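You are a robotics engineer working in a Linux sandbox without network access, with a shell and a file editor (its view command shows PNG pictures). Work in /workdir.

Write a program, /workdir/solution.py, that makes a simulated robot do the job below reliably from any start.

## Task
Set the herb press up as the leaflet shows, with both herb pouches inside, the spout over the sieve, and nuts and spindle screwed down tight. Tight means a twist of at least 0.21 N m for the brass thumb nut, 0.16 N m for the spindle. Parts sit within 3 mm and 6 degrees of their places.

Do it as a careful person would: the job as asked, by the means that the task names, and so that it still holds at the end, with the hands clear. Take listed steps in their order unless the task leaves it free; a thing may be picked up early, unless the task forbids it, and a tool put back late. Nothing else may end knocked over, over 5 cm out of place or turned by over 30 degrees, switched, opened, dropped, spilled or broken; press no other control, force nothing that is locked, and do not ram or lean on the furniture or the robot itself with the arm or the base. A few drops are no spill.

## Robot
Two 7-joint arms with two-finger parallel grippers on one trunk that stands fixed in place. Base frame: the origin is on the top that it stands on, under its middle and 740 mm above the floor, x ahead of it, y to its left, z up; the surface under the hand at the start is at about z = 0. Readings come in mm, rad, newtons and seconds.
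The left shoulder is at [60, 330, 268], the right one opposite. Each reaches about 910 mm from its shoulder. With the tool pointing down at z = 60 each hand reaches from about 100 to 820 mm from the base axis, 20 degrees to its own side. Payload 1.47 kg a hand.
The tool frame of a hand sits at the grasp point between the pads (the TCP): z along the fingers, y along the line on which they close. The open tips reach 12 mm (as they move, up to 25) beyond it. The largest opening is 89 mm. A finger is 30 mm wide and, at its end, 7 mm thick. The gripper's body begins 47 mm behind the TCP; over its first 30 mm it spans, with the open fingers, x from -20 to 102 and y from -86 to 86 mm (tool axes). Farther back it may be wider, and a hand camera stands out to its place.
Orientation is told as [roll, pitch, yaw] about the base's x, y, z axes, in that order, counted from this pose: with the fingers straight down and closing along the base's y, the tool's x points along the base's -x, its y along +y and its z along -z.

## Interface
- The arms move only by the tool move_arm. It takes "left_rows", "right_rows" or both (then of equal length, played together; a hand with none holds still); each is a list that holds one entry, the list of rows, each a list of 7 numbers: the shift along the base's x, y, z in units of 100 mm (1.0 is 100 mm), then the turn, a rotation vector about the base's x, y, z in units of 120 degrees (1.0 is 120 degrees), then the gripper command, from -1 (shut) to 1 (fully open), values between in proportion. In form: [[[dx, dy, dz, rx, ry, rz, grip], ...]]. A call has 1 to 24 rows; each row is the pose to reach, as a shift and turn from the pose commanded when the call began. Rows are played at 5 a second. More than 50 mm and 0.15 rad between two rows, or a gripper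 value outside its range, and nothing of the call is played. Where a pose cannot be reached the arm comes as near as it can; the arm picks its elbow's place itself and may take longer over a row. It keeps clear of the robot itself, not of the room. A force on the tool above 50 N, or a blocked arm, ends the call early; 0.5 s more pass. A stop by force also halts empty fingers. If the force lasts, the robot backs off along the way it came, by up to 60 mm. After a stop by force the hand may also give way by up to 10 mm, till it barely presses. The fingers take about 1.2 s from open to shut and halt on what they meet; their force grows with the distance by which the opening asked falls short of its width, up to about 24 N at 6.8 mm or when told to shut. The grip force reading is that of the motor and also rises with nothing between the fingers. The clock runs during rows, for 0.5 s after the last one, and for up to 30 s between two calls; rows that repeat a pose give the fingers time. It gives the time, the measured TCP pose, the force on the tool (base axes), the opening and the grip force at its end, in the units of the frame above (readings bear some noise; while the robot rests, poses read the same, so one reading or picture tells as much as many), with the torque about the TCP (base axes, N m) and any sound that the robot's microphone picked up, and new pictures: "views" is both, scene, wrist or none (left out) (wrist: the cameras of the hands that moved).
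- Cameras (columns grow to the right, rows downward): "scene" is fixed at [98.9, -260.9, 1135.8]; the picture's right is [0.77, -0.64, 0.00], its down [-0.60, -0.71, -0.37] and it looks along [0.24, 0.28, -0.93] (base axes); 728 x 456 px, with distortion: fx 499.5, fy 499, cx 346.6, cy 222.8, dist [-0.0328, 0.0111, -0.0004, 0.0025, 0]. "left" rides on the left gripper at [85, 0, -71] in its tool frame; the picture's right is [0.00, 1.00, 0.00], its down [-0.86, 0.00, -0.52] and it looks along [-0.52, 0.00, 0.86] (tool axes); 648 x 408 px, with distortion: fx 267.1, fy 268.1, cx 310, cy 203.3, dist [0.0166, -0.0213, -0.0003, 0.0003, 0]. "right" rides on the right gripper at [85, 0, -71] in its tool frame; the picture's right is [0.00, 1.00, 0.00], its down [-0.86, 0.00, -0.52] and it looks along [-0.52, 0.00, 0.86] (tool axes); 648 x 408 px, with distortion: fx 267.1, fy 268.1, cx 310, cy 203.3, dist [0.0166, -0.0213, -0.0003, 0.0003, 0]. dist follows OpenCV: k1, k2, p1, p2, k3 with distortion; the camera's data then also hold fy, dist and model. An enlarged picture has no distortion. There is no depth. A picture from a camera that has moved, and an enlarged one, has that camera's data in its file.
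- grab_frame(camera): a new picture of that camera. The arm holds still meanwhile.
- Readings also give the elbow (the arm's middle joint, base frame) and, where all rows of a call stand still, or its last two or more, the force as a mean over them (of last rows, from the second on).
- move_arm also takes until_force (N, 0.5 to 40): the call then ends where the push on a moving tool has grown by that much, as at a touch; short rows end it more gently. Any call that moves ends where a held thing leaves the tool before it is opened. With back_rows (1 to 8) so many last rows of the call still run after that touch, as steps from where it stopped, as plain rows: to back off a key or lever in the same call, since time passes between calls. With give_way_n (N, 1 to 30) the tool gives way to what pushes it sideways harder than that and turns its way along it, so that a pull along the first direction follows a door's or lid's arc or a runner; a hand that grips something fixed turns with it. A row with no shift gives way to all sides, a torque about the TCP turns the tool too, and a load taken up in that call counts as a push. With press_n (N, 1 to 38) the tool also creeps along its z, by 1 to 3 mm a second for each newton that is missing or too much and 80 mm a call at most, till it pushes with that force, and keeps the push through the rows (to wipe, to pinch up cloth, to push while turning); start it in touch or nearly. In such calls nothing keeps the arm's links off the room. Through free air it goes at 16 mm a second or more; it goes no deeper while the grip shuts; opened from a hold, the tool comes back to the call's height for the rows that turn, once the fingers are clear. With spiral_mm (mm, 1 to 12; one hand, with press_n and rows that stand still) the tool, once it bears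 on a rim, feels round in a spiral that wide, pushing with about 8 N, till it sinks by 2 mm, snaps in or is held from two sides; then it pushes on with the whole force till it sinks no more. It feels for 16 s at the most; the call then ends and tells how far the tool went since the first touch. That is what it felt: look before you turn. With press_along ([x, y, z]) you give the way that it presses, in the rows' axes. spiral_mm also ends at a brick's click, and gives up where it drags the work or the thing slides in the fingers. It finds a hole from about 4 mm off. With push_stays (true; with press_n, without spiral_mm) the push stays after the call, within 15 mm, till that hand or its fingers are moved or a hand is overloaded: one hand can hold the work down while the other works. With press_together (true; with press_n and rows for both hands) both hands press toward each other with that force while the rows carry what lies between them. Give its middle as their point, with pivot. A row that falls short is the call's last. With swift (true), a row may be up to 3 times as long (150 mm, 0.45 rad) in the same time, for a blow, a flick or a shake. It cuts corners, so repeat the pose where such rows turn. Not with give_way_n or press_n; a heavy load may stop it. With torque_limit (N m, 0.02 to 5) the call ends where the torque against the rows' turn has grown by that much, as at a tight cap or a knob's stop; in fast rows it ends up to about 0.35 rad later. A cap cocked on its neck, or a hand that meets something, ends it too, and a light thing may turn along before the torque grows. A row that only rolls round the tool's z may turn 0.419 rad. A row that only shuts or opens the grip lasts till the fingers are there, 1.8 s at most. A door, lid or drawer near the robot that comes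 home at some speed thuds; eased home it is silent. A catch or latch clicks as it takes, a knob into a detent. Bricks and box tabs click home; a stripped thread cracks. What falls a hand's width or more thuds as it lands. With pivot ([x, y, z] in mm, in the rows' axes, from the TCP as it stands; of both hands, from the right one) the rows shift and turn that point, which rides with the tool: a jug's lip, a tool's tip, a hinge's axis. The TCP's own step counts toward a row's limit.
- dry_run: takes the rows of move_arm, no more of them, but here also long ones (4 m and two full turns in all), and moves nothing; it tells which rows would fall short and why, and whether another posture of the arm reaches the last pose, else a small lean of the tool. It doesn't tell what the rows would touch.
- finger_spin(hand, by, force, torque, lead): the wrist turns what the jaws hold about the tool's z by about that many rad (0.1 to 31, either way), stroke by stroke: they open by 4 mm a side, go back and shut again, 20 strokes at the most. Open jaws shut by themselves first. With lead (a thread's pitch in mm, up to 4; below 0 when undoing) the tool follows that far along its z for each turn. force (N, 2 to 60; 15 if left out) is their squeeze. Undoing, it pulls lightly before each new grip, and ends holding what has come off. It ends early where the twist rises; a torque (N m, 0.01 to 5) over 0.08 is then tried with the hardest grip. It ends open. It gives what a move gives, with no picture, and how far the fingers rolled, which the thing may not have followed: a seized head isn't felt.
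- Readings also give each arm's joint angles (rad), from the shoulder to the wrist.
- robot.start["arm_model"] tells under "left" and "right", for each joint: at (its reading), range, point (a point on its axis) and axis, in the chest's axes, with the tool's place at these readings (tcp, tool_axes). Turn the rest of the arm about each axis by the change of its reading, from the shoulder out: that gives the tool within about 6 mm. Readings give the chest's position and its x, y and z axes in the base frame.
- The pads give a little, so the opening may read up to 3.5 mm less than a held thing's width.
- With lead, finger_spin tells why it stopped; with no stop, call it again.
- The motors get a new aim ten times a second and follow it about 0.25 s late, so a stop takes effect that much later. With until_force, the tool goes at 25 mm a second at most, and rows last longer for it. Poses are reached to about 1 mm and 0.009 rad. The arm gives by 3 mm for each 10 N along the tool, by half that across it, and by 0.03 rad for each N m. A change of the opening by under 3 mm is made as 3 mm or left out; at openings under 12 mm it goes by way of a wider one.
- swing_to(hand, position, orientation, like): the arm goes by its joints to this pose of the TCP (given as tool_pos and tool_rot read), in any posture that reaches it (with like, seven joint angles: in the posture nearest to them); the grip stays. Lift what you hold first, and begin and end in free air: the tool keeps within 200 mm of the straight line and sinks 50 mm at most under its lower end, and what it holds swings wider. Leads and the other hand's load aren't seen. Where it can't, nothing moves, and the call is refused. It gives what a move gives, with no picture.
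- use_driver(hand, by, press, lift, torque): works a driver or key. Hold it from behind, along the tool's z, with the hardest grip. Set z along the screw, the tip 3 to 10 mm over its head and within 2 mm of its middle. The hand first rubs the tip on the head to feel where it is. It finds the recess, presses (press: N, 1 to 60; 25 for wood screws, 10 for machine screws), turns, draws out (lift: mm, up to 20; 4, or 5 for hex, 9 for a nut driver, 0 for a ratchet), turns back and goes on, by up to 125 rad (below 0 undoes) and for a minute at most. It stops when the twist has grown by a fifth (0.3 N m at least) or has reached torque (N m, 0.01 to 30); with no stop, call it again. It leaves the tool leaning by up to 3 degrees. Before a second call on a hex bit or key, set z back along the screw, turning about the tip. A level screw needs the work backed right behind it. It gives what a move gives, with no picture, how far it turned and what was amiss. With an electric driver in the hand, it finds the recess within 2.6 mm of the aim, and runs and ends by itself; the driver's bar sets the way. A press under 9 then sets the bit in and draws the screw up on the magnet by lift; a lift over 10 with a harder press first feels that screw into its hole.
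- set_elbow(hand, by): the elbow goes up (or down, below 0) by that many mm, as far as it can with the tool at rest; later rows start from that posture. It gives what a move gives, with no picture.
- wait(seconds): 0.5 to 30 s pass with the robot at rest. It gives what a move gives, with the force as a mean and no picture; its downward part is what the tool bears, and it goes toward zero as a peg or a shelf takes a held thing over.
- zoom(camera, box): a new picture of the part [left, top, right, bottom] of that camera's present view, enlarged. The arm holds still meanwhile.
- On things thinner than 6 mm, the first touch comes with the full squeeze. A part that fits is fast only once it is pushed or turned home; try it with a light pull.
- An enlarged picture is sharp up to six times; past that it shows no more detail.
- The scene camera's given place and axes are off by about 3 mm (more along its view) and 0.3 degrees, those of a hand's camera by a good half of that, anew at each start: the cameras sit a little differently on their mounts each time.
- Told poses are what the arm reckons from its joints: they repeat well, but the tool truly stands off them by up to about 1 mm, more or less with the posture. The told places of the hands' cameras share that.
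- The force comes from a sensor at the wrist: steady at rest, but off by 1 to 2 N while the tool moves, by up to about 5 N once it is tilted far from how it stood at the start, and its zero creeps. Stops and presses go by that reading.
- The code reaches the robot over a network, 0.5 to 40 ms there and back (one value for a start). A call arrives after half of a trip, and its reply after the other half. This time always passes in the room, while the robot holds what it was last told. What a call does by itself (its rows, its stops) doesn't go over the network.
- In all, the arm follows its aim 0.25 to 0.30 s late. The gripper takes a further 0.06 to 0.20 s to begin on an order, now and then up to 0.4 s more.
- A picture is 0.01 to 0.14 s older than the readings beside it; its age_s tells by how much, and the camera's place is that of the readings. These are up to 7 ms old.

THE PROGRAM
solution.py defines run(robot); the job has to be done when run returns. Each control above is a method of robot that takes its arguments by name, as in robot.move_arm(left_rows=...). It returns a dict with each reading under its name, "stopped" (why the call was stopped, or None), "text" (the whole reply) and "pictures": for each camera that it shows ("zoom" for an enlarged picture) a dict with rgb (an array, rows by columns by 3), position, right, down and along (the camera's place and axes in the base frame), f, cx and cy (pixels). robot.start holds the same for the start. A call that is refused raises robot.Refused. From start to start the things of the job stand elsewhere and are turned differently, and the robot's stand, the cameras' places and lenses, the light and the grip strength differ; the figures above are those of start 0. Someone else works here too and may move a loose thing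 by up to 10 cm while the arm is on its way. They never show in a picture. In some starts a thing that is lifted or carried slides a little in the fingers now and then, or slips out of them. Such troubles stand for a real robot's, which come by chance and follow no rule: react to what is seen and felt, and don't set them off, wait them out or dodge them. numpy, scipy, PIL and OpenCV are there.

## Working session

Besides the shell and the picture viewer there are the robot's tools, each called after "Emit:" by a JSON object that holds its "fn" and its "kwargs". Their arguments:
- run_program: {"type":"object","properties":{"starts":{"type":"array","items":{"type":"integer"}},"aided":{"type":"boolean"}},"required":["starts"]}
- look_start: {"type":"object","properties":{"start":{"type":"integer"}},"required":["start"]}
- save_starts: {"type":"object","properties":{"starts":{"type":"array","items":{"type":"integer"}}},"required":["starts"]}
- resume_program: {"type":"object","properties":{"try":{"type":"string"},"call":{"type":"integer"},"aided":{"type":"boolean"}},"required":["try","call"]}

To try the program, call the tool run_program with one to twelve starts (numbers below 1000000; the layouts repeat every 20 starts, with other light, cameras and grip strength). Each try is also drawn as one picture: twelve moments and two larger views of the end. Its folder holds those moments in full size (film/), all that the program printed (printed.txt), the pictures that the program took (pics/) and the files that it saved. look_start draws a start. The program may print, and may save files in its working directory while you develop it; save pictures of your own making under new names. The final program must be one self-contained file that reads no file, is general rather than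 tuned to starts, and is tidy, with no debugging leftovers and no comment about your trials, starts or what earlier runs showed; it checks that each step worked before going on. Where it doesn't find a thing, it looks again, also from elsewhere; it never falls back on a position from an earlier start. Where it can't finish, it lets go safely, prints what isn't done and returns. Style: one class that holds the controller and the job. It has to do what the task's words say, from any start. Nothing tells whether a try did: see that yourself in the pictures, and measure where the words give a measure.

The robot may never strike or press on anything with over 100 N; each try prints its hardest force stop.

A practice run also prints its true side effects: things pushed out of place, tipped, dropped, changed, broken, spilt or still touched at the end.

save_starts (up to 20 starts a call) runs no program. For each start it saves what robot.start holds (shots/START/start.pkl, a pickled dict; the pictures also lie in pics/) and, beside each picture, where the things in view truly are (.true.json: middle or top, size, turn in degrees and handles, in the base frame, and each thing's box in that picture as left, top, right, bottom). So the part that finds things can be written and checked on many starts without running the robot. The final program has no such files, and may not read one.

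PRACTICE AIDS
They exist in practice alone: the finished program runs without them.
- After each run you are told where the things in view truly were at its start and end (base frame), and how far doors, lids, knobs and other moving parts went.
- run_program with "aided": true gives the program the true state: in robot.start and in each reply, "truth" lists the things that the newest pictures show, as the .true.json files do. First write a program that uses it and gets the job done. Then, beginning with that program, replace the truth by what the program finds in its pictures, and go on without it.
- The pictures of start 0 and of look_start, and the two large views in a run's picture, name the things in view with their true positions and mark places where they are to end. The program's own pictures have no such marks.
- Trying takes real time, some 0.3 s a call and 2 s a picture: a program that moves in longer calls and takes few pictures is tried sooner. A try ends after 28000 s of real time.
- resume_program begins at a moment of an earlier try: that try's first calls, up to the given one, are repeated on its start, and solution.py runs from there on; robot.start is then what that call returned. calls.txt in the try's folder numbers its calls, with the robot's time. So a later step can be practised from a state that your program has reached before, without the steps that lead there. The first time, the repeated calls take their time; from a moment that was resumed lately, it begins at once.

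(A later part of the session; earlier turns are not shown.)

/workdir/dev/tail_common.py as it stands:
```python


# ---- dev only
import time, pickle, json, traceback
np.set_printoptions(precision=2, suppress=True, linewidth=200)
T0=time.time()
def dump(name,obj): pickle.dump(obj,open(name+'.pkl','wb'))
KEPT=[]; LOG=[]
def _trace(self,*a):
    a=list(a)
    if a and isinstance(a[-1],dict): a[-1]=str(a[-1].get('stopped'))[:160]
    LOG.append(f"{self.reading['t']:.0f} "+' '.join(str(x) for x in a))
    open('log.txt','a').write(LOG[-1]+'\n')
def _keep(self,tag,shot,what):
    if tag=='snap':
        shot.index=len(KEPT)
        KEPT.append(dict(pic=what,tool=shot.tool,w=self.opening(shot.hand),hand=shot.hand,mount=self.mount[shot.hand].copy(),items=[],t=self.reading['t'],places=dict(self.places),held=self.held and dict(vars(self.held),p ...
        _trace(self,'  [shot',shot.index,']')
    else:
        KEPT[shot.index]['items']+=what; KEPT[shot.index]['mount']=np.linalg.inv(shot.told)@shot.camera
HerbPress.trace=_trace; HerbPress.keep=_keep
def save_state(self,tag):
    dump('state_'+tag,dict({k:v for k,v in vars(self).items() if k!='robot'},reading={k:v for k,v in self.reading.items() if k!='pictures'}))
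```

View /workdir/dev/a.png

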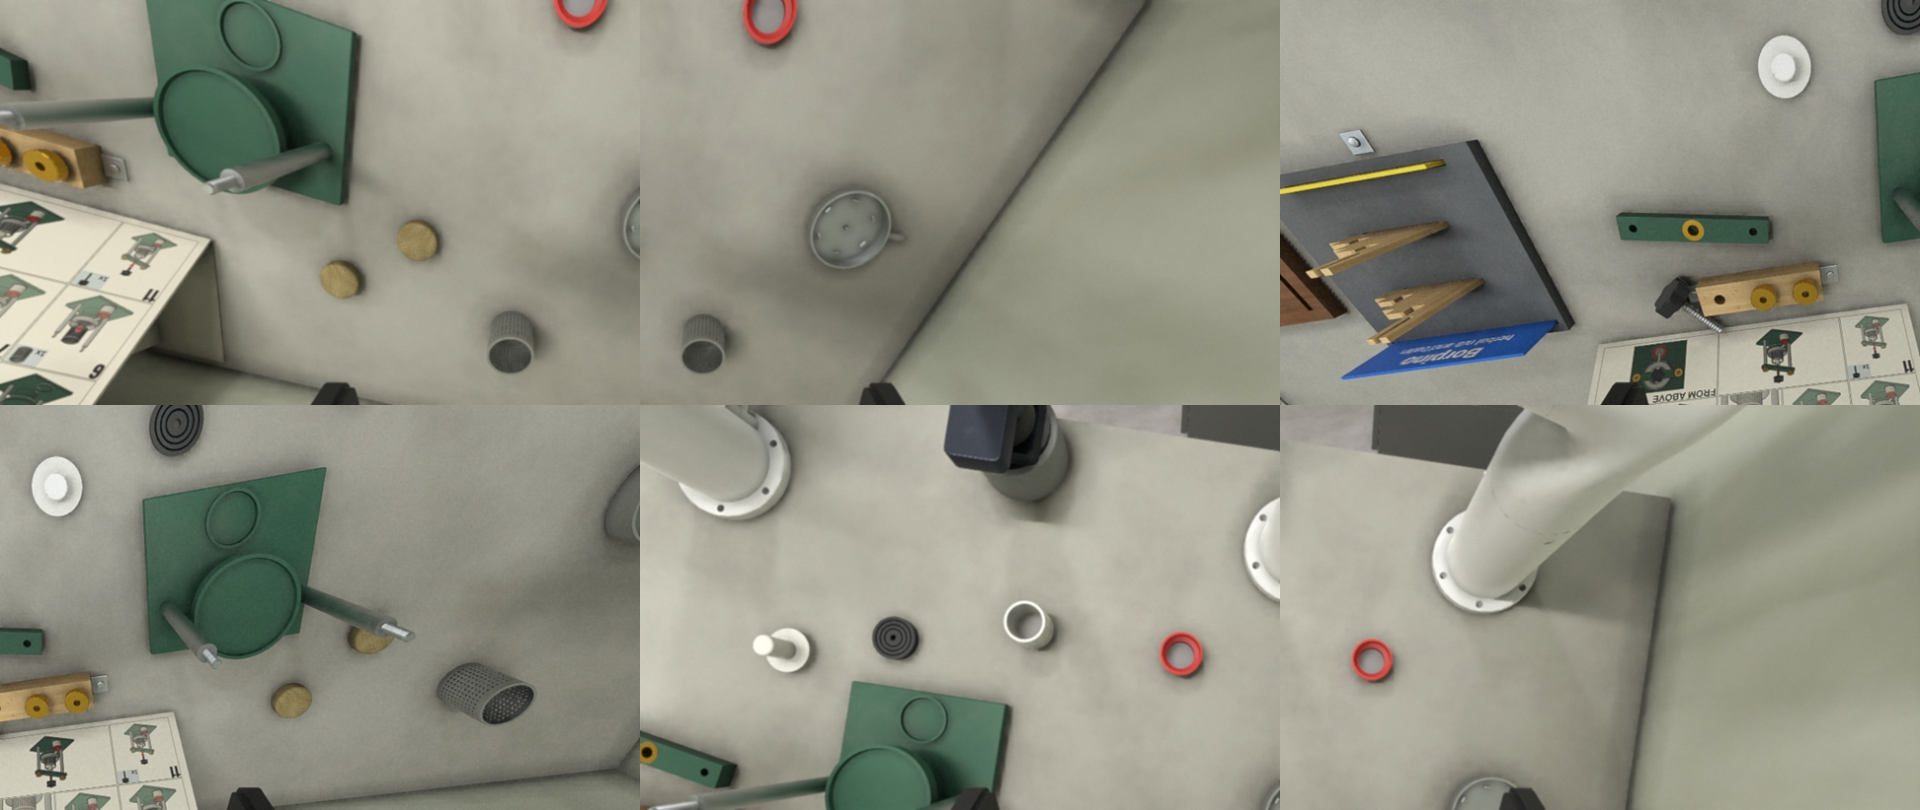

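```bash
cd /workdir && ls && wc -l src/*.py dev/*.py && cat build.sh
```

```text
build.sh
dev
pics
runs
shots
solution.py
src
start0
   142 src/00_head.py
   220 src/10_vision.py
   159 src/12_shapes.py
    92 src/14_steps.py
   295 src/20_arm.py
   146 src/30_survey.py
   129 src/40_sight.py
   349 src/50_job.py
    13 dev/an1.py
    12 dev/an10.py
     9 dev/an11.py
    10 dev/an12.py
    25 dev/an13.py
    21 dev/an14.py
    15 dev/an15.py
     8 dev/an2.py
    22 dev/an3.py
    12 dev/an4.py
    15 dev/an5.py
    19 dev/an6.py
    11 dev/an7.py
    22 dev/an8.py
     8 dev/an9.py
    15 dev/base0.py
    19 dev/data.py
     8 dev/ed.py
    32 dev/ev_survey.py
    22 dev/fake.py
    52 dev/geo.py
     9 dev/geo1.py
    44 dev/geo2.py
    14 dev/geo3.py
    17 dev/geo4.py
    21 dev/geo5.py
    18 dev/geo6.py
    25 dev/geo7.py
     7 dev/geo8.py
    11 dev/lay.py
    15 dev/mont.py
    38 dev/ovl.py
    54 dev/refine.py
    12 dev/room.py
    10 dev/show.py
     8 dev/st.py
    21 dev/t_job.py
    21 dev/t_nudge.py
    53 dev/t_plan.py
    27 dev/t_survey.py
    23 dev/tail_common.py
    20 dev/tri.py
    28 dev/vz.py
  2398 total
#!/bin/bash
cd /workdir; cat src/*.py dev/tail_common.py dev/$1.py > solution.py; python -c "import solution"
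```

```bash
cd /workdir && cat src/00_head.py src/20_arm.py
```

```text
import functools
import itertools
from types import SimpleNamespace as Rec

import cv2
import numpy as np
from scipy import ndimage
from scipy.spatial.transform import Rotation

HANDS = ("left", "right")
OTHER = {"left": "right", "right": "left"}
UP = np.array([0.0, 0.0, 1.0])
DOWNWARD = np.diag([-1.0, 1.0, -1.0])       # tool axes at roll = pitch = yaw = 0
FULL_OPENING = 89.0

# Balls that cover the right arm with all joints at zero: link, x, y, z from the shoulder, radius.
# The left arm is its mirror image.
ARM_BALLS = np.array([
    (0, 0, 0, -230, 62), (0, 0, 0, -160, 52), (1, 0, 0, -80, 52), (1, 0, 15, 0, 60),
    (2, 0, 85, 0, 60), (2, 0, 85, 60, 54), (2, 0, 55, 125, 58), (2, 0, 0, 150, 54), (2, 0, 0, 195, 50),
    (3, 25, 0, 245, 52), (3, 52, 5, 293, 60), (4, 52, -85, 293, 56), (4, 25, -85, 345, 50),
    (4, -10, -50, 400, 56), (4, -25, 0, 420, 52), (4, -25, 0, 470, 47), (5, -25, -15, 520, 48),
    (5, -25, -55, 575, 44), (5, -25, -60, 635, 46), (6, -25, 0, 635, 50), (6, -101, 0, 625, 50),
    (6, -101, 0, 690, 42)], float)
HAND_BALLS = np.array([(0, 0, -90, 90), (0, 0, -20, 70), (85, 0, -85, 40)], float)
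PARKED_BALLS = np.array([(0, 0, -230, 62), (0, 0, -160, 52), (0, 0, -80, 52), (0, 0, 0, 135), (0, 0, 110, 125)], float)
ARM_MARGIN = 14.0
WRIST_ROLL = 2.8
SWIVELS = (0.0, 0.45, -0.45, 0.9, -0.9)
TRAVEL_FLOOR = 50.0                         # swings pass over loose parts, wherever these may have been put


def require(condition, complaint):
    if not condition:
        raise RuntimeError(complaint)


def turn(vector):
    """Rotation matrix of a rotation vector."""
    return Rotation.from_rotvec(vector).as_matrix()


def yawed(angle):
    return turn(UP * angle)


def turn_between(first, second):
    """Rotation vector that takes the first axes to the second."""
    return Rotation.from_matrix(second @ np.swapaxes(first, -1, -2)).as_rotvec()


def pose(axes, origin):
    matrix = np.eye(4)
    matrix[:3, :3], matrix[:3, 3] = axes, origin
    return matrix


def heading(matrix):
    return np.arctan2(matrix[1, 0], matrix[0, 0])


def lean(matrix):
    """Angle between the z axis and the vertical."""
    return np.arccos(np.clip(matrix[2, 2], -1, 1))


def shifted(matrix, shift):
    return pose(matrix[:3, :3], matrix[:3, 3] + shift)


def apply(matrix, points):
    return np.asarray(points, float) @ matrix[:3, :3].T + matrix[:3, 3]


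def box(xs, ys, zs, frame=np.eye(4)):
    spans = np.array([xs, ys, zs], float)
    return Rec(round=False, bore=0, frame=frame @ pose(np.eye(3), spans.mean(1)), half=np.ptp(spans, axis=1) / 2)


def cylinder(radius, zs, x=0, y=0, bore=0, frame=np.eye(4)):
    solid = box((x - radius, x + radius), (y - radius, y + radius), zs, frame)
    solid.round, solid.bore = True, bore
    return solid


def placed(matrix, solids):
    return [Rec(**{**vars(solid), "frame": matrix @ solid.frame}) for solid in solids]


def distance_to(solid, points):
    """Signed distance of points from a box or cylinder."""
    local = np.abs((points - solid.frame[:3, 3]) @ solid.frame[:3, :3])
    x, y, z = local[..., 0], local[..., 1], local[..., 2] - solid.half[2]
    if solid.round:
        radius = np.hypot(x, y)
        x = np.maximum(radius - solid.half[0], solid.bore - radius if solid.bore else -np.inf)
        return np.hypot(np.maximum(x, 0), np.maximum(z, 0)) + np.minimum(np.maximum(x, z), 0)
    x, y = x - solid.half[0], y - solid.half[1]
    outside = np.sqrt(np.maximum(x, 0) ** 2 + np.maximum(y, 0) ** 2 + np.maximum(z, 0) ** 2)
    return outside + np.minimum(np.maximum(np.maximum(x, y), z), 0)


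def ball_gap(first, first_radii, second, second_radii):
    """The least gap between two sets of balls, for each row of such sets."""
    squares = (first ** 2).sum(-1)[..., None] + (second ** 2).sum(-1)[..., None, :] - 2 * first @ np.swapaxes(second, -1, -2)
    return (np.sqrt(np.abs(squares)) - np.reshape(first_radii, (-1, 1)) - second_radii).min((-1, -2))


def surface_points(solid, step):
    """Points on the edges and faces of a solid, about step apart."""
    ticks = [np.linspace(-h, h, int(np.ceil(2 * h / step)) + 1) for h in solid.half]
    if solid.round:
        angles = np.linspace(0, 2 * np.pi, max(8, 3 * len(ticks[0])), endpoint=False)
        points = np.array([(solid.half[0] * np.cos(a), solid.half[0] * np.sin(a), z)
                           for a in angles for z in ticks[2]])
    else:
        points = np.array(list(itertools.product(*ticks)))
        points = points[np.isclose(np.abs(points), solid.half).any(1)]
    return apply(solid.frame, points)


def tip_reach(opening):
    """How far the finger tips stand beyond the TCP: they swing on 55 mm links."""
    return np.sqrt(55.0 ** 2 - (opening / 2 - 9) ** 2) - 30.0


def hand_solids(opening):
    """The hand in tool axes; the two finger ends come first."""
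    inner, tip = opening / 2, tip_reach(opening)
    layers = [(15, inner, inner + 7, tip - 12, tip), (15, inner, inner + 14, tip - 45, tip - 12),
              (19, inner / 2, inner + 26, -60, tip - 45), (10, 40, inner / 2 + 64, -88, -42)]
    fingers = [box((-x, x), (side * y0, side * y1), (z0, z1)) for x, y0, y1, z0, z1 in layers for side in (1, -1)]
    return fingers + [box((-21, 21), (-54, 54), (-78, -47)), box((-32, 32), (-52, 52), (-150, -78)),
                      cylinder(42, (-180, -120)), box((-62, -30), (-19, 19), (-126, -90)),
                      box((74, 114), (-17, 17), (-104, -62)), box((30, 80), (-8, 8), (-140, -90))]


@functools.cache
def hand_points(opening):
    return [surface_points(solid, 11 if i < 4 else 24) for i, solid in enumerate(hand_solids(opening))]


class HerbPress:
    """Assembles the herb press with whichever arm suits each step."""

    def __init__(self, robot):
        self.robot = robot
        self.reading = robot.start
        self.chains = {hand: self.zero_chain(hand) for hand in HANDS}
        self.grip = {hand: 1.0 for hand in HANDS}
        self.mount = {hand: np.eye(4) for hand in HANDS}
        self.load = {hand: None for hand in HANDS}
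        self.aim = {hand: self.tool(hand) for hand in HANDS}
        self.lens = {hand: Rec(seat=np.linalg.inv(self.tool(hand)) @ camera_pose(picture), focal=picture["f"],
                               centre=np.array([picture["cx"], picture["cy"]]),
                               size=np.array(picture["rgb"].shape[1::-1]))
                     for hand, picture in robot.start["pictures"].items() if hand in HANDS}
        self.places = {}
        self.last_seen = {}
        self.in_press = []
        self.held = None
        self.solids = {"mast": [cylinder(48, (0, 90), x=-5), box((-110, 78), (-26, 26), (70, 125)),
                                cylinder(24, (0, 640), frame=pose(turn([0, -0.253, 0]), [-6, 0, 110])),
                                box((-210, -50), (-90, 90), (690, 900))]}
        self.rng = np.random.default_rng(0)

    # ------------------------------------------------------------------ arm model

    def zero_chain(self, hand):
        """The arm's joint axes, tool and covering balls with all joints at zero."""
        model = self.robot.start["arm_model"][hand]
        points = np.array(model["point"], float) + self.robot.start["chest position"]
        axes = np.array(model["axis"], float)
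        axes /= np.linalg.norm(axes, axis=1, keepdims=True)
        tool = pose(Rotation.from_matrix(np.array(model["tool_axes"]).T).as_matrix(),
                    np.add(model["tcp"], self.robot.start["chest position"]))
        for i, angle in enumerate(model["at"]):
            back = turn(-angle * axes[i])
            undo = pose(back, points[i] - back @ points[i])
            points[i:], axes[i:], tool = apply(undo, points[i:]), axes[i:] @ back.T, undo @ tool
        mirror = [1, -1 if hand == "left" else 1, 1]
        return Rec(points=points, axes=axes, tool=tool, limits=np.array(model["range"], float),
                   balls=points[0] + ARM_BALLS[:, 1:4] * mirror, sense=np.sign(axes[6] @ tool[:3, 2]))

    def links(self, hand, joints):
        """For each row of joint angles the poses of base and links; the last one is the tool's."""
        chain = self.chains[hand]
        poses = np.tile(np.eye(4), (len(joints), 9, 1, 1))
        for i in range(7):
            step = np.tile(np.eye(4), (len(joints), 1, 1))
            step[:, :3, :3] = turn(joints[:, i:i + 1] * chain.axes[i])
            step[:, :3, 3] = chain.points[i] - step[:, :3, :3] @ chain.points[i]
            poses[:, i + 1] = poses[:, i] @ step
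        poses[:, 8] = poses[:, 7] @ chain.tool
        return poses

    def solve(self, hand, targets, seeds, keep_swivel=True):
        """Joint angles for tool poses, and which of them are reached well inside the joints' ranges."""
        chain, joints = self.chains[hand], np.array(seeds, float)
        for _ in range(30):
            poses = self.links(hand, joints)
            error = np.hstack([(targets[:, :3, 3] - poses[:, 8, :3, 3]) / 300,
                               turn_between(poses[:, 8, :3, :3], targets[:, :3, :3])])
            reached = np.abs(error).max(1) < 3e-4
            if reached.all():
                break
            axes = np.einsum("nkij,kj->nki", poses[:, :7, :3, :3], chain.axes)
            points = np.einsum("nkij,kj->nki", poses[:, :7, :3, :3], chain.points) + poses[:, :7, :3, 3]
            rates = np.concatenate([np.cross(axes, poses[:, 8:, :3, 3] - points) / 300, axes], 2)
            if keep_swivel:
                rates[:, 2] = 0
            normal = np.swapaxes(rates, 1, 2) @ rates + 1e-3 * np.eye(6)
            step = (rates @ np.linalg.solve(normal, error[..., None]))[..., 0]
            joints += step / np.maximum(1, np.abs(step).max(1, keepdims=True) / 0.5)
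        joints = (joints + np.pi) % (2 * np.pi) - np.pi
        inside = ((joints > chain.limits[:, 0] + 0.07) & (joints < chain.limits[:, 1] - 0.07)).all(1)
        return joints, reached & inside & (joints[:, 3] > 0.62)

    def postures(self, hand, targets, swivels):
        """Elbow-up postures for each tool pose and each angle of the upper arm's roll joint."""
        chain = self.chains[hand]
        targets = np.repeat(targets, len(swivels), 0)
        wrist = targets[:, :3, 3] - 247 * targets[:, :3, 2] - chain.points[0]
        bearing = np.arctan2(wrist[:, 1], wrist[:, 0])
        heading = np.arctan2(-targets[:, 0, 1], targets[:, 1, 1])
        seeds = np.tile([0, -0.2, 0, 2.0, 0, 1.3, 0], (len(targets), 1))
        seeds[:, 2] = np.tile(swivels, len(targets) // len(swivels))
        seeds[:, 0] = bearing * chain.axes[0, 2] - seeds[:, 2]
        seeds[:, 6] = (bearing - heading) * chain.axes[0, 2] - np.pi
        return self.solve(hand, targets, seeds)

    def ball_centres(self, hand, poses):
        links = poses[:, ARM_BALLS[:, 0].astype(int)]
        return np.einsum("nkij,kj->nki", links[..., :3, :3], self.chains[hand].balls) + links[..., :3, 3]

    def outline(self, hand, joints):
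        """Centres and radii of balls that cover arm and hand, for each row of joint angles."""
        poses = self.links(hand, joints)
        centres = HAND_BALLS[:, :3] @ np.swapaxes(poses[:, 8, :3, :3], 1, 2) + poses[:, 8:, :3, 3]
        return (np.concatenate([self.ball_centres(hand, poses), centres], 1),
                np.concatenate([ARM_BALLS[:, 4], HAND_BALLS[:, 3]]))

    def cloud(self, tools, opening, load):
        """Points all over hand and load for each tool pose; those of the finger ends come first."""
        local = np.vstack(hand_points(round(opening)) + [surface_points(solid, 14) for solid in load or []])
        return local @ np.swapaxes(tools[:, :3, :3], 1, 2) + tools[:, None, :3, 3]

    def clearance(self, hand, joints, opening, load=None, ignore=(), alone=False):
        """For each row of joint angles, how far arm, hand and load stay from all that is known.

        With alone, only the other arm's column and shoulder count, for the rest of it can make way.
        """
        if len(joints) > 200:
            return np.concatenate([self.clearance(hand, part, opening, load, ignore, alone)
                                   for part in np.array_split(joints, len(joints) // 200 + 1)])
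        poses = self.links(hand, joints)
        balls, radii = self.ball_centres(hand, poses), ARM_BALLS[:, 4] + ARM_MARGIN
        points = self.cloud(poses[:, 8], opening, load)
        first = sum(map(len, hand_points(round(opening))[:4])) if "bench" in ignore else 0
        least = np.minimum((balls[:, 4:, 2] - radii[4:]).min(1), points[:, first:, 2].min(1))
        for name, solids in self.solids.items():
            for solid in solids if name not in ignore else []:
                least = np.minimum(least, (distance_to(solid, balls[:, 4:]) - radii[4:]).min(1))
                near = distance_to(solid, poses[:, 8, :3, 3]) < 230
                least[near] = np.minimum(least[near], distance_to(solid, points[near]).min(1))
        if alone:
            centres, sizes = self.chains[OTHER[hand]].points[0] + PARKED_BALLS[:, :3], PARKED_BALLS[:, 3]
        else:
            (centres,), sizes = self.outline(OTHER[hand], self.joints(OTHER[hand])[None])
        return np.min([least, ball_gap(points[:, ::4], 0, balls[:, :9], radii[:9]),
                       ball_gap(balls[:, 17:], radii[17:], balls[:, :7], ARM_BALLS[:7, 4]),
                       ball_gap(balls, radii, centres, sizes + ARM_MARGIN),
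                       ball_gap(points[:, ::4], 0, centres, sizes + ARM_MARGIN)], axis=0)

    def rate(self, hand, routes, opening, load=None, ignore=(), alone=False):
        """The best posture for each route (a row of tool poses): its joints all along, its clearance and its cost."""
        routes, count = np.array(routes), len(SWIVELS)
        joints, valid = self.postures(hand, routes[:, 0], SWIVELS)
        index, track = np.nonzero(valid)[0] // count, joints[valid][:, None]
        for step in range(1, routes.shape[1]):
            if len(index):
                joints, valid = self.solve(hand, routes[index, step], track[:, -1], keep_swivel=False)
                index, track = index[valid], np.concatenate([track, joints[:, None]], 1)[valid]
        if not len(index):
            return []
        gaps = self.clearance(hand, track.reshape(-1, 7), opening, load, ignore, alone).reshape(len(index), -1)
        costs = (np.maximum(0, 1 - gaps / 22) ** 2).max(1) * 12 + (np.maximum(0, 1 - gaps / 45) ** 2).mean(1) * 2
        costs += 0.3 * np.abs(track[:, 0, 2]) + 0.12 * np.abs(track[:, 0] - self.joints(hand)).sum(1)
        spare = np.minimum(track - self.chains[hand].limits[:, 0], self.chains[hand].limits[:, 1] - track)
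        costs += 4 * np.maximum(0, 1 - spare / 0.25).max((1, 2))
        costs += self.rng.uniform(0, 0.3, len(costs))
        best = [min(np.nonzero(index == i)[0], key=costs.__getitem__) for i in np.unique(index)]
        options = [Rec(hand=hand, index=index[i], route=routes[index[i]], joints=track[i], gap=gaps[i].min(),
                       cost=costs[i]) for i in best]
        return sorted((option for option in options if option.gap > 2), key=lambda option: option.cost)

    # ------------------------------------------------------------------ motion

    def call(self, name, **arguments):
        try:
            reply = getattr(self.robot, name)(**arguments)
        except self.robot.Refused as refusal:
            raise RuntimeError(f"{name} was refused: {refusal}") from refusal
        self.trace("  call", name, reply) if reply.get("stopped") else None
        if "t" in reply and "left_tool_pos" in reply:
            self.reading = reply
        return reply

    def joints(self, hand):
        return np.array(self.reading[hand + "_joint angles"], float)

    def tool(self, hand):
        axes = Rotation.from_euler("xyz", self.reading[hand + "_tool_rot"]).as_matrix() @ DOWNWARD
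        return pose(axes, self.reading[hand + "_tool_pos"])

    def opening(self, hand):
        return self.reading[hand + "_grip_width"]

    def force(self, hand):
        return np.array(self.reading[hand + "_ft_force"], float)

    def play(self, hand, steps, **options):
        """Play (shift, rotation vector) steps with the present grip. False if something stopped them."""
        rows = [[*map(float, np.divide(shift, 100)), *map(float, np.divide(spin, 2 * np.pi / 3)), self.grip[hand]]
                for shift, spin in steps]
        stopped = self.call("move_arm", **{hand + "_rows": [rows]}, **options)["stopped"]
        shift, spin = steps[-1]
        aim = pose(turn(spin) @ self.aim[hand][:3, :3], self.aim[hand][:3, 3] + shift)
        astray = np.linalg.norm(aim[:3, 3] - self.tool(hand)[:3, 3]) > 6
        self.aim[hand] = self.tool(hand) if stopped or astray or "press_n" in options else aim
        return not stopped

    def nudge(self, hand, shift, spin=(0, 0, 0), step=25.0, swing=0.12, **options):
        """Move the tool along a straight line, by step mm and swing rad a row if the call has rows enough."""
        shift, spin = np.asarray(shift, float), np.asarray(spin, float)
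        count = int(np.ceil(np.clip(max(np.linalg.norm(shift) / step, np.linalg.norm(spin) / swing), 1, 23)))
        shares = [(k + 1) / count for k in range(count)] + [1.0]
        return self.play(hand, [(shift * share, spin * share) for share in shares], **options)

    def wrist(self, hand):
        """How far the wrist has rolled about the tool's z, in the sense that tightens."""
        return self.joints(hand)[6] * self.chains[hand].sense

    def roll(self, hand, angle, pitch=0.0, **options):
        """Roll the tool about its z, following a thread of that pitch. False if something stopped it."""
        half = self.aim[hand][:3, 2] * angle / 2
        return all(self.nudge(hand, half * pitch / (2 * np.pi), half, swing=0.36, **options) for _ in range(2))

    def glide(self, hand, target, **options):
        aim = self.aim[hand]
        return self.nudge(hand, target[:3, 3] - aim[:3, 3], turn_between(aim[:3, :3], target[:3, :3]), **options)

    def set_opening(self, hand, opening):
        self.grip[hand] = float(np.clip(2 * opening / FULL_OPENING - 1, -1, 1))
        self.nudge(hand, (0, 0, 0))

    def find_way(self, hand, goal):
        """Joint-space waypoints to the goal: straight, else over the top, else by a detour."""
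        start, opening, load = self.joints(hand), self.opening(hand), self.load[hand]

        def measure(joints):
            """Clearance, height of the lowest point over the travel floor, and where the hand is, seen from above."""
            lowest = self.cloud(self.links(hand, joints)[:, 8], opening, load)[..., 2].min(1)
            return (self.clearance(hand, joints, opening, load), lowest - TRAVEL_FLOOR,
                    self.outline(hand, joints)[0][:, -len(HAND_BALLS):, :2])

        def clear(margin, *stops):
            """Whether the way keeps the margin. Near tight ends it need only widen as the hand moves aside."""
            for first, last in zip(stops, stops[1:]):
                gaps, heights, spots = measure(np.linspace(first, last, int(np.abs(last - first).max() / 0.035) + 2))
                aside = np.linalg.norm(spots[:, None] - end_spots, axis=3).max(2)
                needed = np.maximum(end_gaps + 0.15 * aside, np.minimum(end_gaps + aside, 5)).min(1) - 2
                if (gaps < np.minimum(needed, margin)).any() or \
                        (heights < np.minimum((end_heights + aside).min(1) - 2, 18)).any():
                    return False
            return True

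        end_gaps, end_heights, end_spots = measure(np.array([start, goal]))
        require(end_gaps[1] > 0, f"the {hand} arm has no room where it is to go")
        if clear(18, start, goal):
            return [goal]
        ends, limits = self.links(hand, np.array([start, goal]))[:, 8], self.chains[hand].limits
        for margin, detours in ((18, 0), (18, 40), (10, 0), (6, 120)):
            for height in (140, 190, 240, 290, 350, 420):
                lifted = ends.copy()
                lifted[:, 2, 3] = np.maximum(lifted[:, 2, 3], height)
                (first, last), valid = self.solve(hand, lifted, [start, goal])
                first, last = (first if valid[0] else start), (last if valid[1] else goal)
                if not (clear(margin, start, first) and clear(margin, last, goal)):
                    continue
                if not detours and clear(margin, first, last):
                    return [first, last, goal]
                vias = (first + last) / 2 + self.rng.normal(size=(detours + 1, 7)) * [.4, .4, .4, .4, .2, .3, .6]
                vias = np.clip(vias, limits[:, 0] + 0.12, limits[:, 1] - 0.12)
                vias = vias[self.clearance(hand, vias, opening, load) > margin]
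                for via in sorted(vias, key=lambda q: np.abs(2 * q - first - last).sum())[:detours // 8]:
                    if clear(margin, first, via, last):
                        return [first, via, last, goal]
        raise RuntimeError(f"the {hand} arm finds no clear way")

    def travel(self, hand, goal):
        """Swing to a posture along a checked way."""
        for waypoint in self.find_way(hand, goal):
            start = self.joints(hand)
            change = np.abs(waypoint - start)
            count = int(np.ceil(max(change[:6].max() / 0.7, change[6] / 3.0))) if change.max() > 0.01 else 0
            for k in range(count):
                joints = start + (waypoint - start) * (k + 1) / count
                tool = self.links(hand, joints[None])[0, 8]
                angles = Rotation.from_matrix(tool[:3, :3] @ DOWNWARD).as_euler("xyz")
                stopped = self.call("swing_to", hand=hand, position=tool[:3, 3].tolist(),
                                    orientation=angles.tolist(), like=joints.tolist())["stopped"]
                self.aim[hand] = self.tool(hand) if stopped else tool
                require(not stopped, f"the {hand} arm was stopped on its way")

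    def make_way(self, hand, postures):
        """Park the other arm clear of the hand's way through these postures, unless it is clear already."""
        other, stops = OTHER[hand], np.vstack([self.joints(hand), postures])
        way = np.vstack([np.linspace(start, end, 6) for start, end in zip(stops, stops[1:])])
        centres, radii = self.outline(hand, way)
        swivel, tilt, bearing, bend = self.rng.uniform((-1.4, -0.8, -1.6, 0.9), (1.4, 0.4, 1.0, 2.4), (500, 4)).T
        now = self.joints(other)
        joints = np.column_stack([bearing - swivel, tilt, swivel, bend, 0 * tilt, np.pi - tilt - bend, now[6] + 0 * tilt])
        joints = np.vstack([now, joints[self.clearance(other, joints, self.opening(other)) > 22]])
        balls, sizes = self.outline(other, joints)
        gaps = np.min([ball_gap(balls[:, 4:], sizes[4:], some, radii) for some in centres], axis=0)
        costs = 12 * np.abs(joints - now).sum(1) - np.minimum(gaps, 110) + 0.3 * np.maximum(0, 300 - balls[:, -2, 2])
        for i in np.argsort(costs)[:8] if gaps[0] < 70 else ():
            try:
                return self.travel(other, joints[i])
            except RuntimeError:
                continue

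    def go(self, hand, postures):
        """Clear the way for all the postures and swing to the first."""
        self.make_way(hand, postures)
        self.travel(hand, postures[0])
```

```bash
cd /workdir && cat src/50_job.py
```

```text
    # ------------------------------------------------------------------ planning

    def options(self, hand, routes, points, opening, ignore):
        """The hand's options for routes at whose start its camera should see the points."""
        options = self.rate(hand, routes, opening, ignore=ignore, alone=True)
        screens = [solid for solid in self.screens(*ignore) if distance_to(solid, points[0]) < 110]
        for option in options:
            option.cost += 8 * hidden(screens, points, apply(option.route[0], self.lens[hand].seat[:3, 3]), 0).mean()
        return options

    def ways_to_take(self, hand, name, grasps, spare):
        """The hand's options for gripping a part, with the fingers opened so much wider than it."""
        place, shape = self.places[name], SHAPES[kind_of(name)]
        ways = [(grasp, twist) for grasp in grasps for twist in twists_of(kind_of(name), place)
                if from_above(place @ twist @ grasp.tool, grasp.width)]
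        if not ways:
            return []
        heights = apply(place, shape.bounds)[:, 2]
        rise = max(80 - heights.min(), heights.max() + 55 - (place @ grasps[0].tool)[2, 3])
        routes = [[shifted(place @ twist @ grasp.tool, share * rise * UP) for share in (1, 0.5, 0)] for grasp, twist in ways]
        below = self.in_press if heights.min() > 10 else []
        options = self.options(hand, routes, apply(place, shape.patch[0, ::3]), grasps[0].width + spare,
                               (name, "bench", "block", *below) if heights.min() > 2 else (name, "bench"))
        for option in options:
            (option.grasp, option.twist), option.rise, option.spare = ways[option.index], rise, spare
        return options

    def ways_to_put(self, hand, name, grasps, step):
        """The hand's options for bringing a part that it holds by one of the grasps to one of the step's seats."""
        base = self.places.get(step.base, np.eye(4))
        ways = [(grasp, seat) for grasp in grasps for seat in step.seats if from_above(seat @ grasp.tool, grasp.width)]
        if not ways:
            return []
        wait = (step.drop + step.depth + HOVER) * UP
        routes = [[shifted(base @ seat @ grasp.tool, lift) for lift in (wait + [step.aside, 0, 0], wait, step.drop * UP)]
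                  for grasp, seat in ways]
        mouth = apply(base @ step.seat, ring(20, step.drop + step.depth + 1)[0, ::4])
        options = self.options(hand, routes, mouth, grasps[0].width + 10, (name, "bench", *self.in_press))
        for option in options:
            (option.grasp, option.seat), option.step = ways[option.index], step
            option.cost += 3 * abs(option.joints[0, 6] * self.chains[hand].sense + 2.5) if step.thread else 0     # a wrist wound back
        return options

    def plans(self, name, grasps, step, spare=16):
        """Pairs of a way to take the part and a way to put it down, the best first."""
        pairs = []
        for hand in HANDS:
            takes = self.ways_to_take(hand, name, grasps, spare)
            puts = self.ways_to_put(hand, name, grasps, step) if takes else []
            pairs += [(take, put) for take in takes for put in puts if take.grasp is put.grasp]
        return sorted(pairs, key=lambda pair: pair[0].cost + pair[1].cost + pair[0].grasp.cost
                      + 0.1 * np.abs(pair[0].joints[0] - pair[1].joints[0]).sum())

    def plans_ahead(self, name):
        """Plans that bring a part to its seat, or the lying spindle into the block's hole."""
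        place = self.places[name]
        if name == "spindle" and lean(place) > 0.3:
            return self.plans(name, slant_grasps(*KNOB, (0.8, 1.0, 0.6, 1.2)), INTO_HOLE, 18)
        return self.plans(name, upright_grasps(kind_of(name)), STEPS[name])

    def free_step(self, name):
        """A step whose seats are free spots of the bench, before or beside the press."""
        shape, frame, screens = SHAPES[kind_of(name)], self.places["frame"][:3, 3], self.screens(name)
        rest = shape.rests[0]
        rolls = twists_of(kind_of(name), rest) if lean(rest) > 1 else [np.eye(4)]
        spots, seats = grid((140, 300, 0), 20) + [370, frame[1] / 2, 0], []
        room = np.min([distance_to(solid, spots + 15 * UP) for solid in screens], axis=0)
        worth = np.minimum(room, 110) - 0.12 * np.linalg.norm(spots - frame, axis=1) + self.rng.uniform(0, 10, len(spots))
        for _ in range(4):
            spot = spots[worth.argmax()]
            worth[np.linalg.norm(spots - spot, axis=1) < 90] = -np.inf
            seats += [at(*spot) @ twist @ rest @ roll for twist in twists(8) for roll in rolls]
        step = make_step(seats[0], seats[0][2, 3] + 55, 6, None, base=None)
        step.seats = [seat for seat in seats
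                      if min(distance_to(solid, apply(seat, shape.bounds)).min() for solid in screens) > 18]
        return step

    def plan_relocation(self, name):
        """A plan that moves a part to a spot from where it can be brought ahead."""
        place, step = self.places[name], self.free_step(name)
        if name == "spindle":
            families = [slant_grasps(*KNOB, (1.57, 1.3, 1.9, 1.0, 2.2)), slant_grasps(*NECK, (1.57, 1.9, 2.2, 2.4))]
        else:
            families = [upright_grasps(kind_of(name), (0, 0.15, -0.15, 0.3, -0.3, 0.5, -0.5))]
        for spare, grasps in itertools.product((16, 8), families):
            plans = self.plans(name, grasps, step, spare)
            for _ in range(8):
                if plans:
                    self.note(name, plans[0][1].seat)
                    useful = any(min(take.gap, 3 * put.gap) > 12 for take, put in self.plans_ahead(name))
                    self.note(name, place)
                    if useful:
                        return plans[0]
                    plans = [plan for plan in plans if plan[1].seat is not plans[0][1].seat]
        return None

    # ------------------------------------------------------------------ taking and placing

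    def resight(self, name, way):
        """Check that the part is still where it was. Gives the tool's pose for gripping it."""
        place = self.sight_part(self.look(way.hand, apply(self.places[name], SHAPES[kind_of(name)].bounds), 20), name)
        if place is None:
            self.forget(name)
            raise RuntimeError("it is no longer where it was")
        self.note(name, place)
        way.twist = min(twists_of(kind_of(name), place), key=lambda twist: np.linalg.norm(
            turn_between(way.route[0][:3, :3], (place @ twist @ way.grasp.tool)[:3, :3])))
        return place @ way.twist @ way.grasp.tool

    def take(self, name, way):
        """From over a part: look at it from close by, grip it and lift it."""
        hand, width = way.hand, way.grasp.width
        self.set_opening(hand, width + way.spare)
        grip = self.resight(name, way)
        self.glide(hand, shifted(grip, way.rise * UP))
        require(self.glide(hand, grip, until_force=5), "the fingers met something on the way down")
        closer = self.resight(name, way)
        if np.linalg.norm(closer[:3, 3] - grip[:3, 3]) > 1.5:
            require(self.glide(hand, closer, until_force=4), "the fingers met something beside it")
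        self.set_opening(hand, width - 4 if kind_of(name) == "pouch" else 0)
        self.trace("   grip", self.opening(hand), self.reading[hand + "_finger_force"], self.force(hand), self.tool(hand)[:3, 3] - grip[:3, 3])
        place = np.linalg.inv(self.tool(hand)) @ self.places[name] @ way.twist
        place[1, 3] = np.linalg.inv(way.grasp.tool)[1, 3]
        self.forget(name)
        self.held = Rec(name=name, hand=hand, width=width, place=place)
        self.load[hand] = placed(place, SHAPES[kind_of(name)].solids)
        require(self.holding(), "the fingers did not close on it")
        require(self.nudge(hand, way.rise * UP) and self.holding(), "it slipped while it was lifted")
        self.trace("   lifted", self.opening(hand), self.reading[hand + "_finger_force"], self.force(hand))

    def holding(self):
        """Whether the fingers stand as they do on the part that they took."""
        held = self.held
        under, over = (7, 4) if held.name == "spindle" else (3.5, 3)
        return -under < self.opening(held.hand) - held.width < over

    def line_up(self, way):
        """Sight the held part and its seat together. Gives the tool's pose for where the part is let go."""
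        hand, step, shape = way.hand, way.step, SHAPES[kind_of(self.held.name)]
        base = self.places.get(step.base, np.eye(4))
        shot = self.look(hand, np.vstack([apply(self.tool(hand) @ self.held.place, shape.bounds),
                                          apply(base @ way.seat, ring(45, step.drop + step.depth)[0])]), 8)
        place = self.sight_load(shot)
        screens = placed(place, shape.solids)
        if step.base:
            base = self.sight_base(shot, step.base, screens)
        target = shifted(self.places.get(step.base, base) @ way.seat, (step.drop + base[2, 3]) * UP)
        if step.support in self.in_press:
            target[:2, 3] = self.places[step.support][:2, 3]
        if len(step.seats) > 2:
            target[:3, :3] = turn(np.cross(place[:3, 2], target[:3, 2])) @ place[:3, :3]
        return target @ np.linalg.inv(self.held.place)

    def lower(self, way, spread):
        """Try the held part on its seat and on spots so far round it. True if it got in."""
        hand, step = way.hand, way.step
        goal = self.line_up(way)
        self.glide(hand, shifted(goal, (step.depth + HOVER) * UP))
        beyond = 0 if step.drop and not step.thread else 3
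        for peck in PECKS:
            aim = shifted(goal, spread * peck)
            if not self.glide(hand, shifted(aim, (step.depth + 4) * UP), until_force=4):
                return False
            self.glide(hand, shifted(aim, -beyond * UP), step=1.2, until_force=3)
            self.trace("   down", self.tool(hand)[:3, 3] - goal[:3, 3], self.force(hand), self.opening(hand))
            require(self.holding(), "it slipped over its seat")
            if self.tool(hand)[2, 3] < goal[2, 3] + step.slack:
                return True
            self.nudge(hand, 4 * UP)
        return False

    def start_thread(self, hand):
        """Press the held part on its thread and turn it as far as the wrist goes. True if it then withstands a pull."""
        room = WRIST_ROLL - self.wrist(hand)
        for _ in range(2):
            pivot = (self.tool(hand) @ self.held.place - self.tool(hand))[:3, 3]
            self.nudge(hand, (0, 0, 0), -room / 2 * UP, press_n=4, press_along=[0, 0, -1], pivot=pivot.tolist(),
                       torque_limit=0.15)
            self.trace("   turned", (self.tool(hand) @ self.held.place)[:3, 3], self.joints(hand)[6], self.force(hand), self.reading[hand + "_moment"])
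        caught = not self.nudge(hand, 5 * UP, step=1, until_force=3)
        self.trace("   pulled", caught, (self.tool(hand) @ self.held.place)[:3, 3], self.force(hand))
        return caught

    def let_go(self, rise):
        hand = self.held.hand
        self.set_opening(hand, self.opening(hand) + HOLDS[kind_of(self.held.name)].release)
        self.held = self.load[hand] = None
        self.nudge(hand, rise * UP)
        self.trace("   let go", self.opening(hand), self.force(hand))

    def put(self, way):
        """Carry the held part to its seat, set it in and draw the hand back."""
        hand, name, step = way.hand, self.held.name, way.step
        for attempt in range(3):
            self.travel(hand, way.joints[0])
            require(self.holding(), "it slipped on the way")
            if self.lower(way, 1 + 0.6 * attempt) and (not step.thread or self.start_thread(hand)):
                place = self.tool(hand) @ self.held.place
                self.let_go(min(step.depth, 15) + 45)
                return self.note(name, place if step.thread else shifted(place, -step.drop * UP))
            self.nudge(hand, (way.route[0] - self.tool(hand))[2, 3] * UP, until_force=8)
        raise RuntimeError("it does not go into its seat")

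    def recover(self):
        """After a trouble: put down what is still held, and raise the hands."""
        if self.held:
            hand, name = self.held.hand, self.held.name
            self.call("wait", seconds=1.0)
            self.last_seen[name] = self.tool(hand)[:3, 3]
            if not self.holding():
                self.let_go(0)
        for hand in HANDS:
            if self.tool(hand)[2, 3] < 110:
                self.nudge(hand, (110 - self.tool(hand)[2, 3]) * UP, until_force=8)
        if self.held:
            hand, name = self.held.hand, self.held.name
            grasp = Rec(tool=np.linalg.inv(self.held.place), width=self.held.width)
            upright = name == "spindle" and abs(grasp.tool[2, 2]) > 0.9
            ways = self.ways_to_put(hand, name, [grasp], INTO_HOLE if upright else self.free_step(name))
            require(ways, "there is no spot to put it down")
            way = min(ways, key=lambda way: way.cost)
            self.make_way(hand, way.joints)
            self.put(way)

    # ------------------------------------------------------------------ the job

    def check_seated(self, hand, name):
        """Make sure that a part sits in its seat; if it sits askew there, it stays noted where it is."""
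        if STEPS[name].thread:
            if self.sight_screwed(hand, name) is not None:
                return
        else:
            for attempt in range(3):
                hand = self.hover_seat(name) if attempt else hand
                if self.sight_seated(hand, name, [0], 2.8, (1.5, 1.5, 0.4, 0.02, 0.02, 0.05)):
                    off = self.off_seat(name)
                    if np.hypot(*off[:2, 3]) < 2.8 and lean(off) < 0.07 and (name != "pan" or abs(heading(off)) < 0.06):
                        return
        if not self.sight_seated(hand, name, np.arange(0, 15, 1.5), 7, (3, 3, 2, 0.08, 0.08, 0.1)):
            self.forget(name)
        raise RuntimeError("it does not sit right")

    def install(self, name):
        """Put a part in its place, by way of the block's hole or a better spot if need be."""
        self.recover()
        for _ in range(4):
            if name not in self.places:
                self.look_for(name)
            plans = self.plans_ahead(name)
            plan = plans[0] if plans and plans[0][0].gap > 8 else self.plan_relocation(name) or next(iter(plans), None)
            require(plan, "no arm can take it")
            take, put = plan
            self.trace("take", name, take.hand, round(take.gap), round(put.gap), put.step.base, take.joints[0], put.joints[0])
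            self.go(take.hand, np.vstack([take.joints, put.joints]))
            self.take(name, take)
            self.put(put)
            if put.step is STEPS[name]:
                self.check_seated(put.hand, name)
                return self.in_press.append(name)
        raise RuntimeError("no arm can bring it to its seat")

    def reach_thread(self, name):
        """Bring open fingers round a part on its thread. Gives the hand, and how high the part stands over its seat."""
        hold, grasp = HOLDS[kind_of(name)], upright_grasps(kind_of(name))[0].tool
        routes = [[shifted(self.places[name] @ twist @ grasp, lift * UP) for lift in (50, 0)] for twist in hold.twists]
        ways = [way for hand in HANDS for way in self.rate(hand, routes, hold.width + 14, ignore=self.in_press, alone=True)]
        require(ways, "no arm reaches it")
        way = min(ways, key=lambda way: way.cost)
        hand, rolled = way.hand, np.tile(way.joints[0], (5, 1))
        rolled[1:, 6] = (-3, -1, 1, 3)
        self.go(hand, rolled)
        self.set_opening(hand, hold.width + hold.release)
        height = self.sight_screwed(hand, name)
        require(height is not None, "it does not show on its thread")
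        self.go(hand, rolled)
        grips = [at(*self.places[name][:3, 3], heading(self.places[name])) @ twist @ grasp for twist in hold.twists]
        grip = min(grips, key=lambda grip: np.linalg.norm(turn_between(self.tool(hand)[:3, :3], grip[:3, :3])))
        self.glide(hand, shifted(grip, 25 * UP))
        require(self.glide(hand, grip, until_force=5), "the fingers met something on the way down")
        return hand, height

    def tighten(self, name):
        """Screw a part whose thread has caught down: in long strokes while it runs freely, then to its twist."""
        hold, thread = HOLDS[kind_of(name)], STEPS[name].thread
        hand, height = self.reach_thread(name)
        free = (height - thread.bears) / thread.pitch * 2 * np.pi
        while free > 1:
            self.roll(hand, -np.floor((self.wrist(hand) + WRIST_ROLL) / (np.pi / 3)) * np.pi / 3)
            self.set_opening(hand, 0)
            stroke = min(free, WRIST_ROLL - self.wrist(hand))
            self.trace("   shut", self.opening(hand), self.force(hand), self.reading[hand + "_moment"])
            free = free - stroke if self.roll(hand, stroke, thread.pitch, torque_limit=0.15) else 0
            self.trace("   stroke", round(stroke, 2), round(free, 1), self.tool(hand)[:3, 3], self.wrist(hand), self.force(hand), self.reading[hand + "_moment"])
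            self.set_opening(hand, hold.width + hold.release)
        for _ in range(3):
            stopped = self.call("finger_spin", hand=hand, by=16, force=20, torque=thread.torque, lead=thread.pitch)["stopped"]
            self.trace("   spun", self.tool(hand)[:3, 3], self.reading[hand + "_tool_rot"], self.opening(hand), self.reading["text"].split("\n")[-3:])
            if stopped:
                break
        self.aim[hand] = self.tool(hand)
        self.probe(hand, name)
        self.set_opening(hand, hold.width + hold.release)
        self.nudge(hand, 50 * UP)
        height = self.sight_screwed(hand, name)
        require(stopped and "twist" in stopped, "it did not come tight")
        require(height is not None and height < thread.bears + 1.5, "it binds before it is down")

    def persist(self, action, subject, tries=3):
        """Do something, and do it again while it goes wrong."""
        for left in reversed(range(tries)):
            try:
                return action(subject)
            except RuntimeError as trouble:
                print(f"{subject}: {trouble}")
                self.trace("ERROR", subject, trouble)
                if not left:
                    raise

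    def withdraw(self):
        """Bring both hands well clear of the press."""
        for hand in HANDS:
            if np.linalg.norm((self.tool(hand) - self.places["frame"])[:2, 3]) < 200:
                self.overview(hand, self.places["frame"][1, 3] + (300 if hand == "left" else -240), near=True)

    def run(self):
        undone = list(STEPS)
        try:
            self.survey()
            for name, step in STEPS.items():
                self.trace("STEP", name)
                self.persist(self.install, name, tries=6)
                if step.thread:
                    self.persist(self.tighten, name)
                undone.remove(name)
        except RuntimeError as trouble:
            print(f"Not done: {', '.join(undone)} ({trouble})")
        try:
            self.recover()
        except RuntimeError as trouble:
            print(f"A part could not be put down: {trouble}")
        if "frame" in self.places:
            self.withdraw()
        if not undone:
            print("The herb press is set up and screwed down tight.")


def run(robot):
    HerbPress(robot).run()
```

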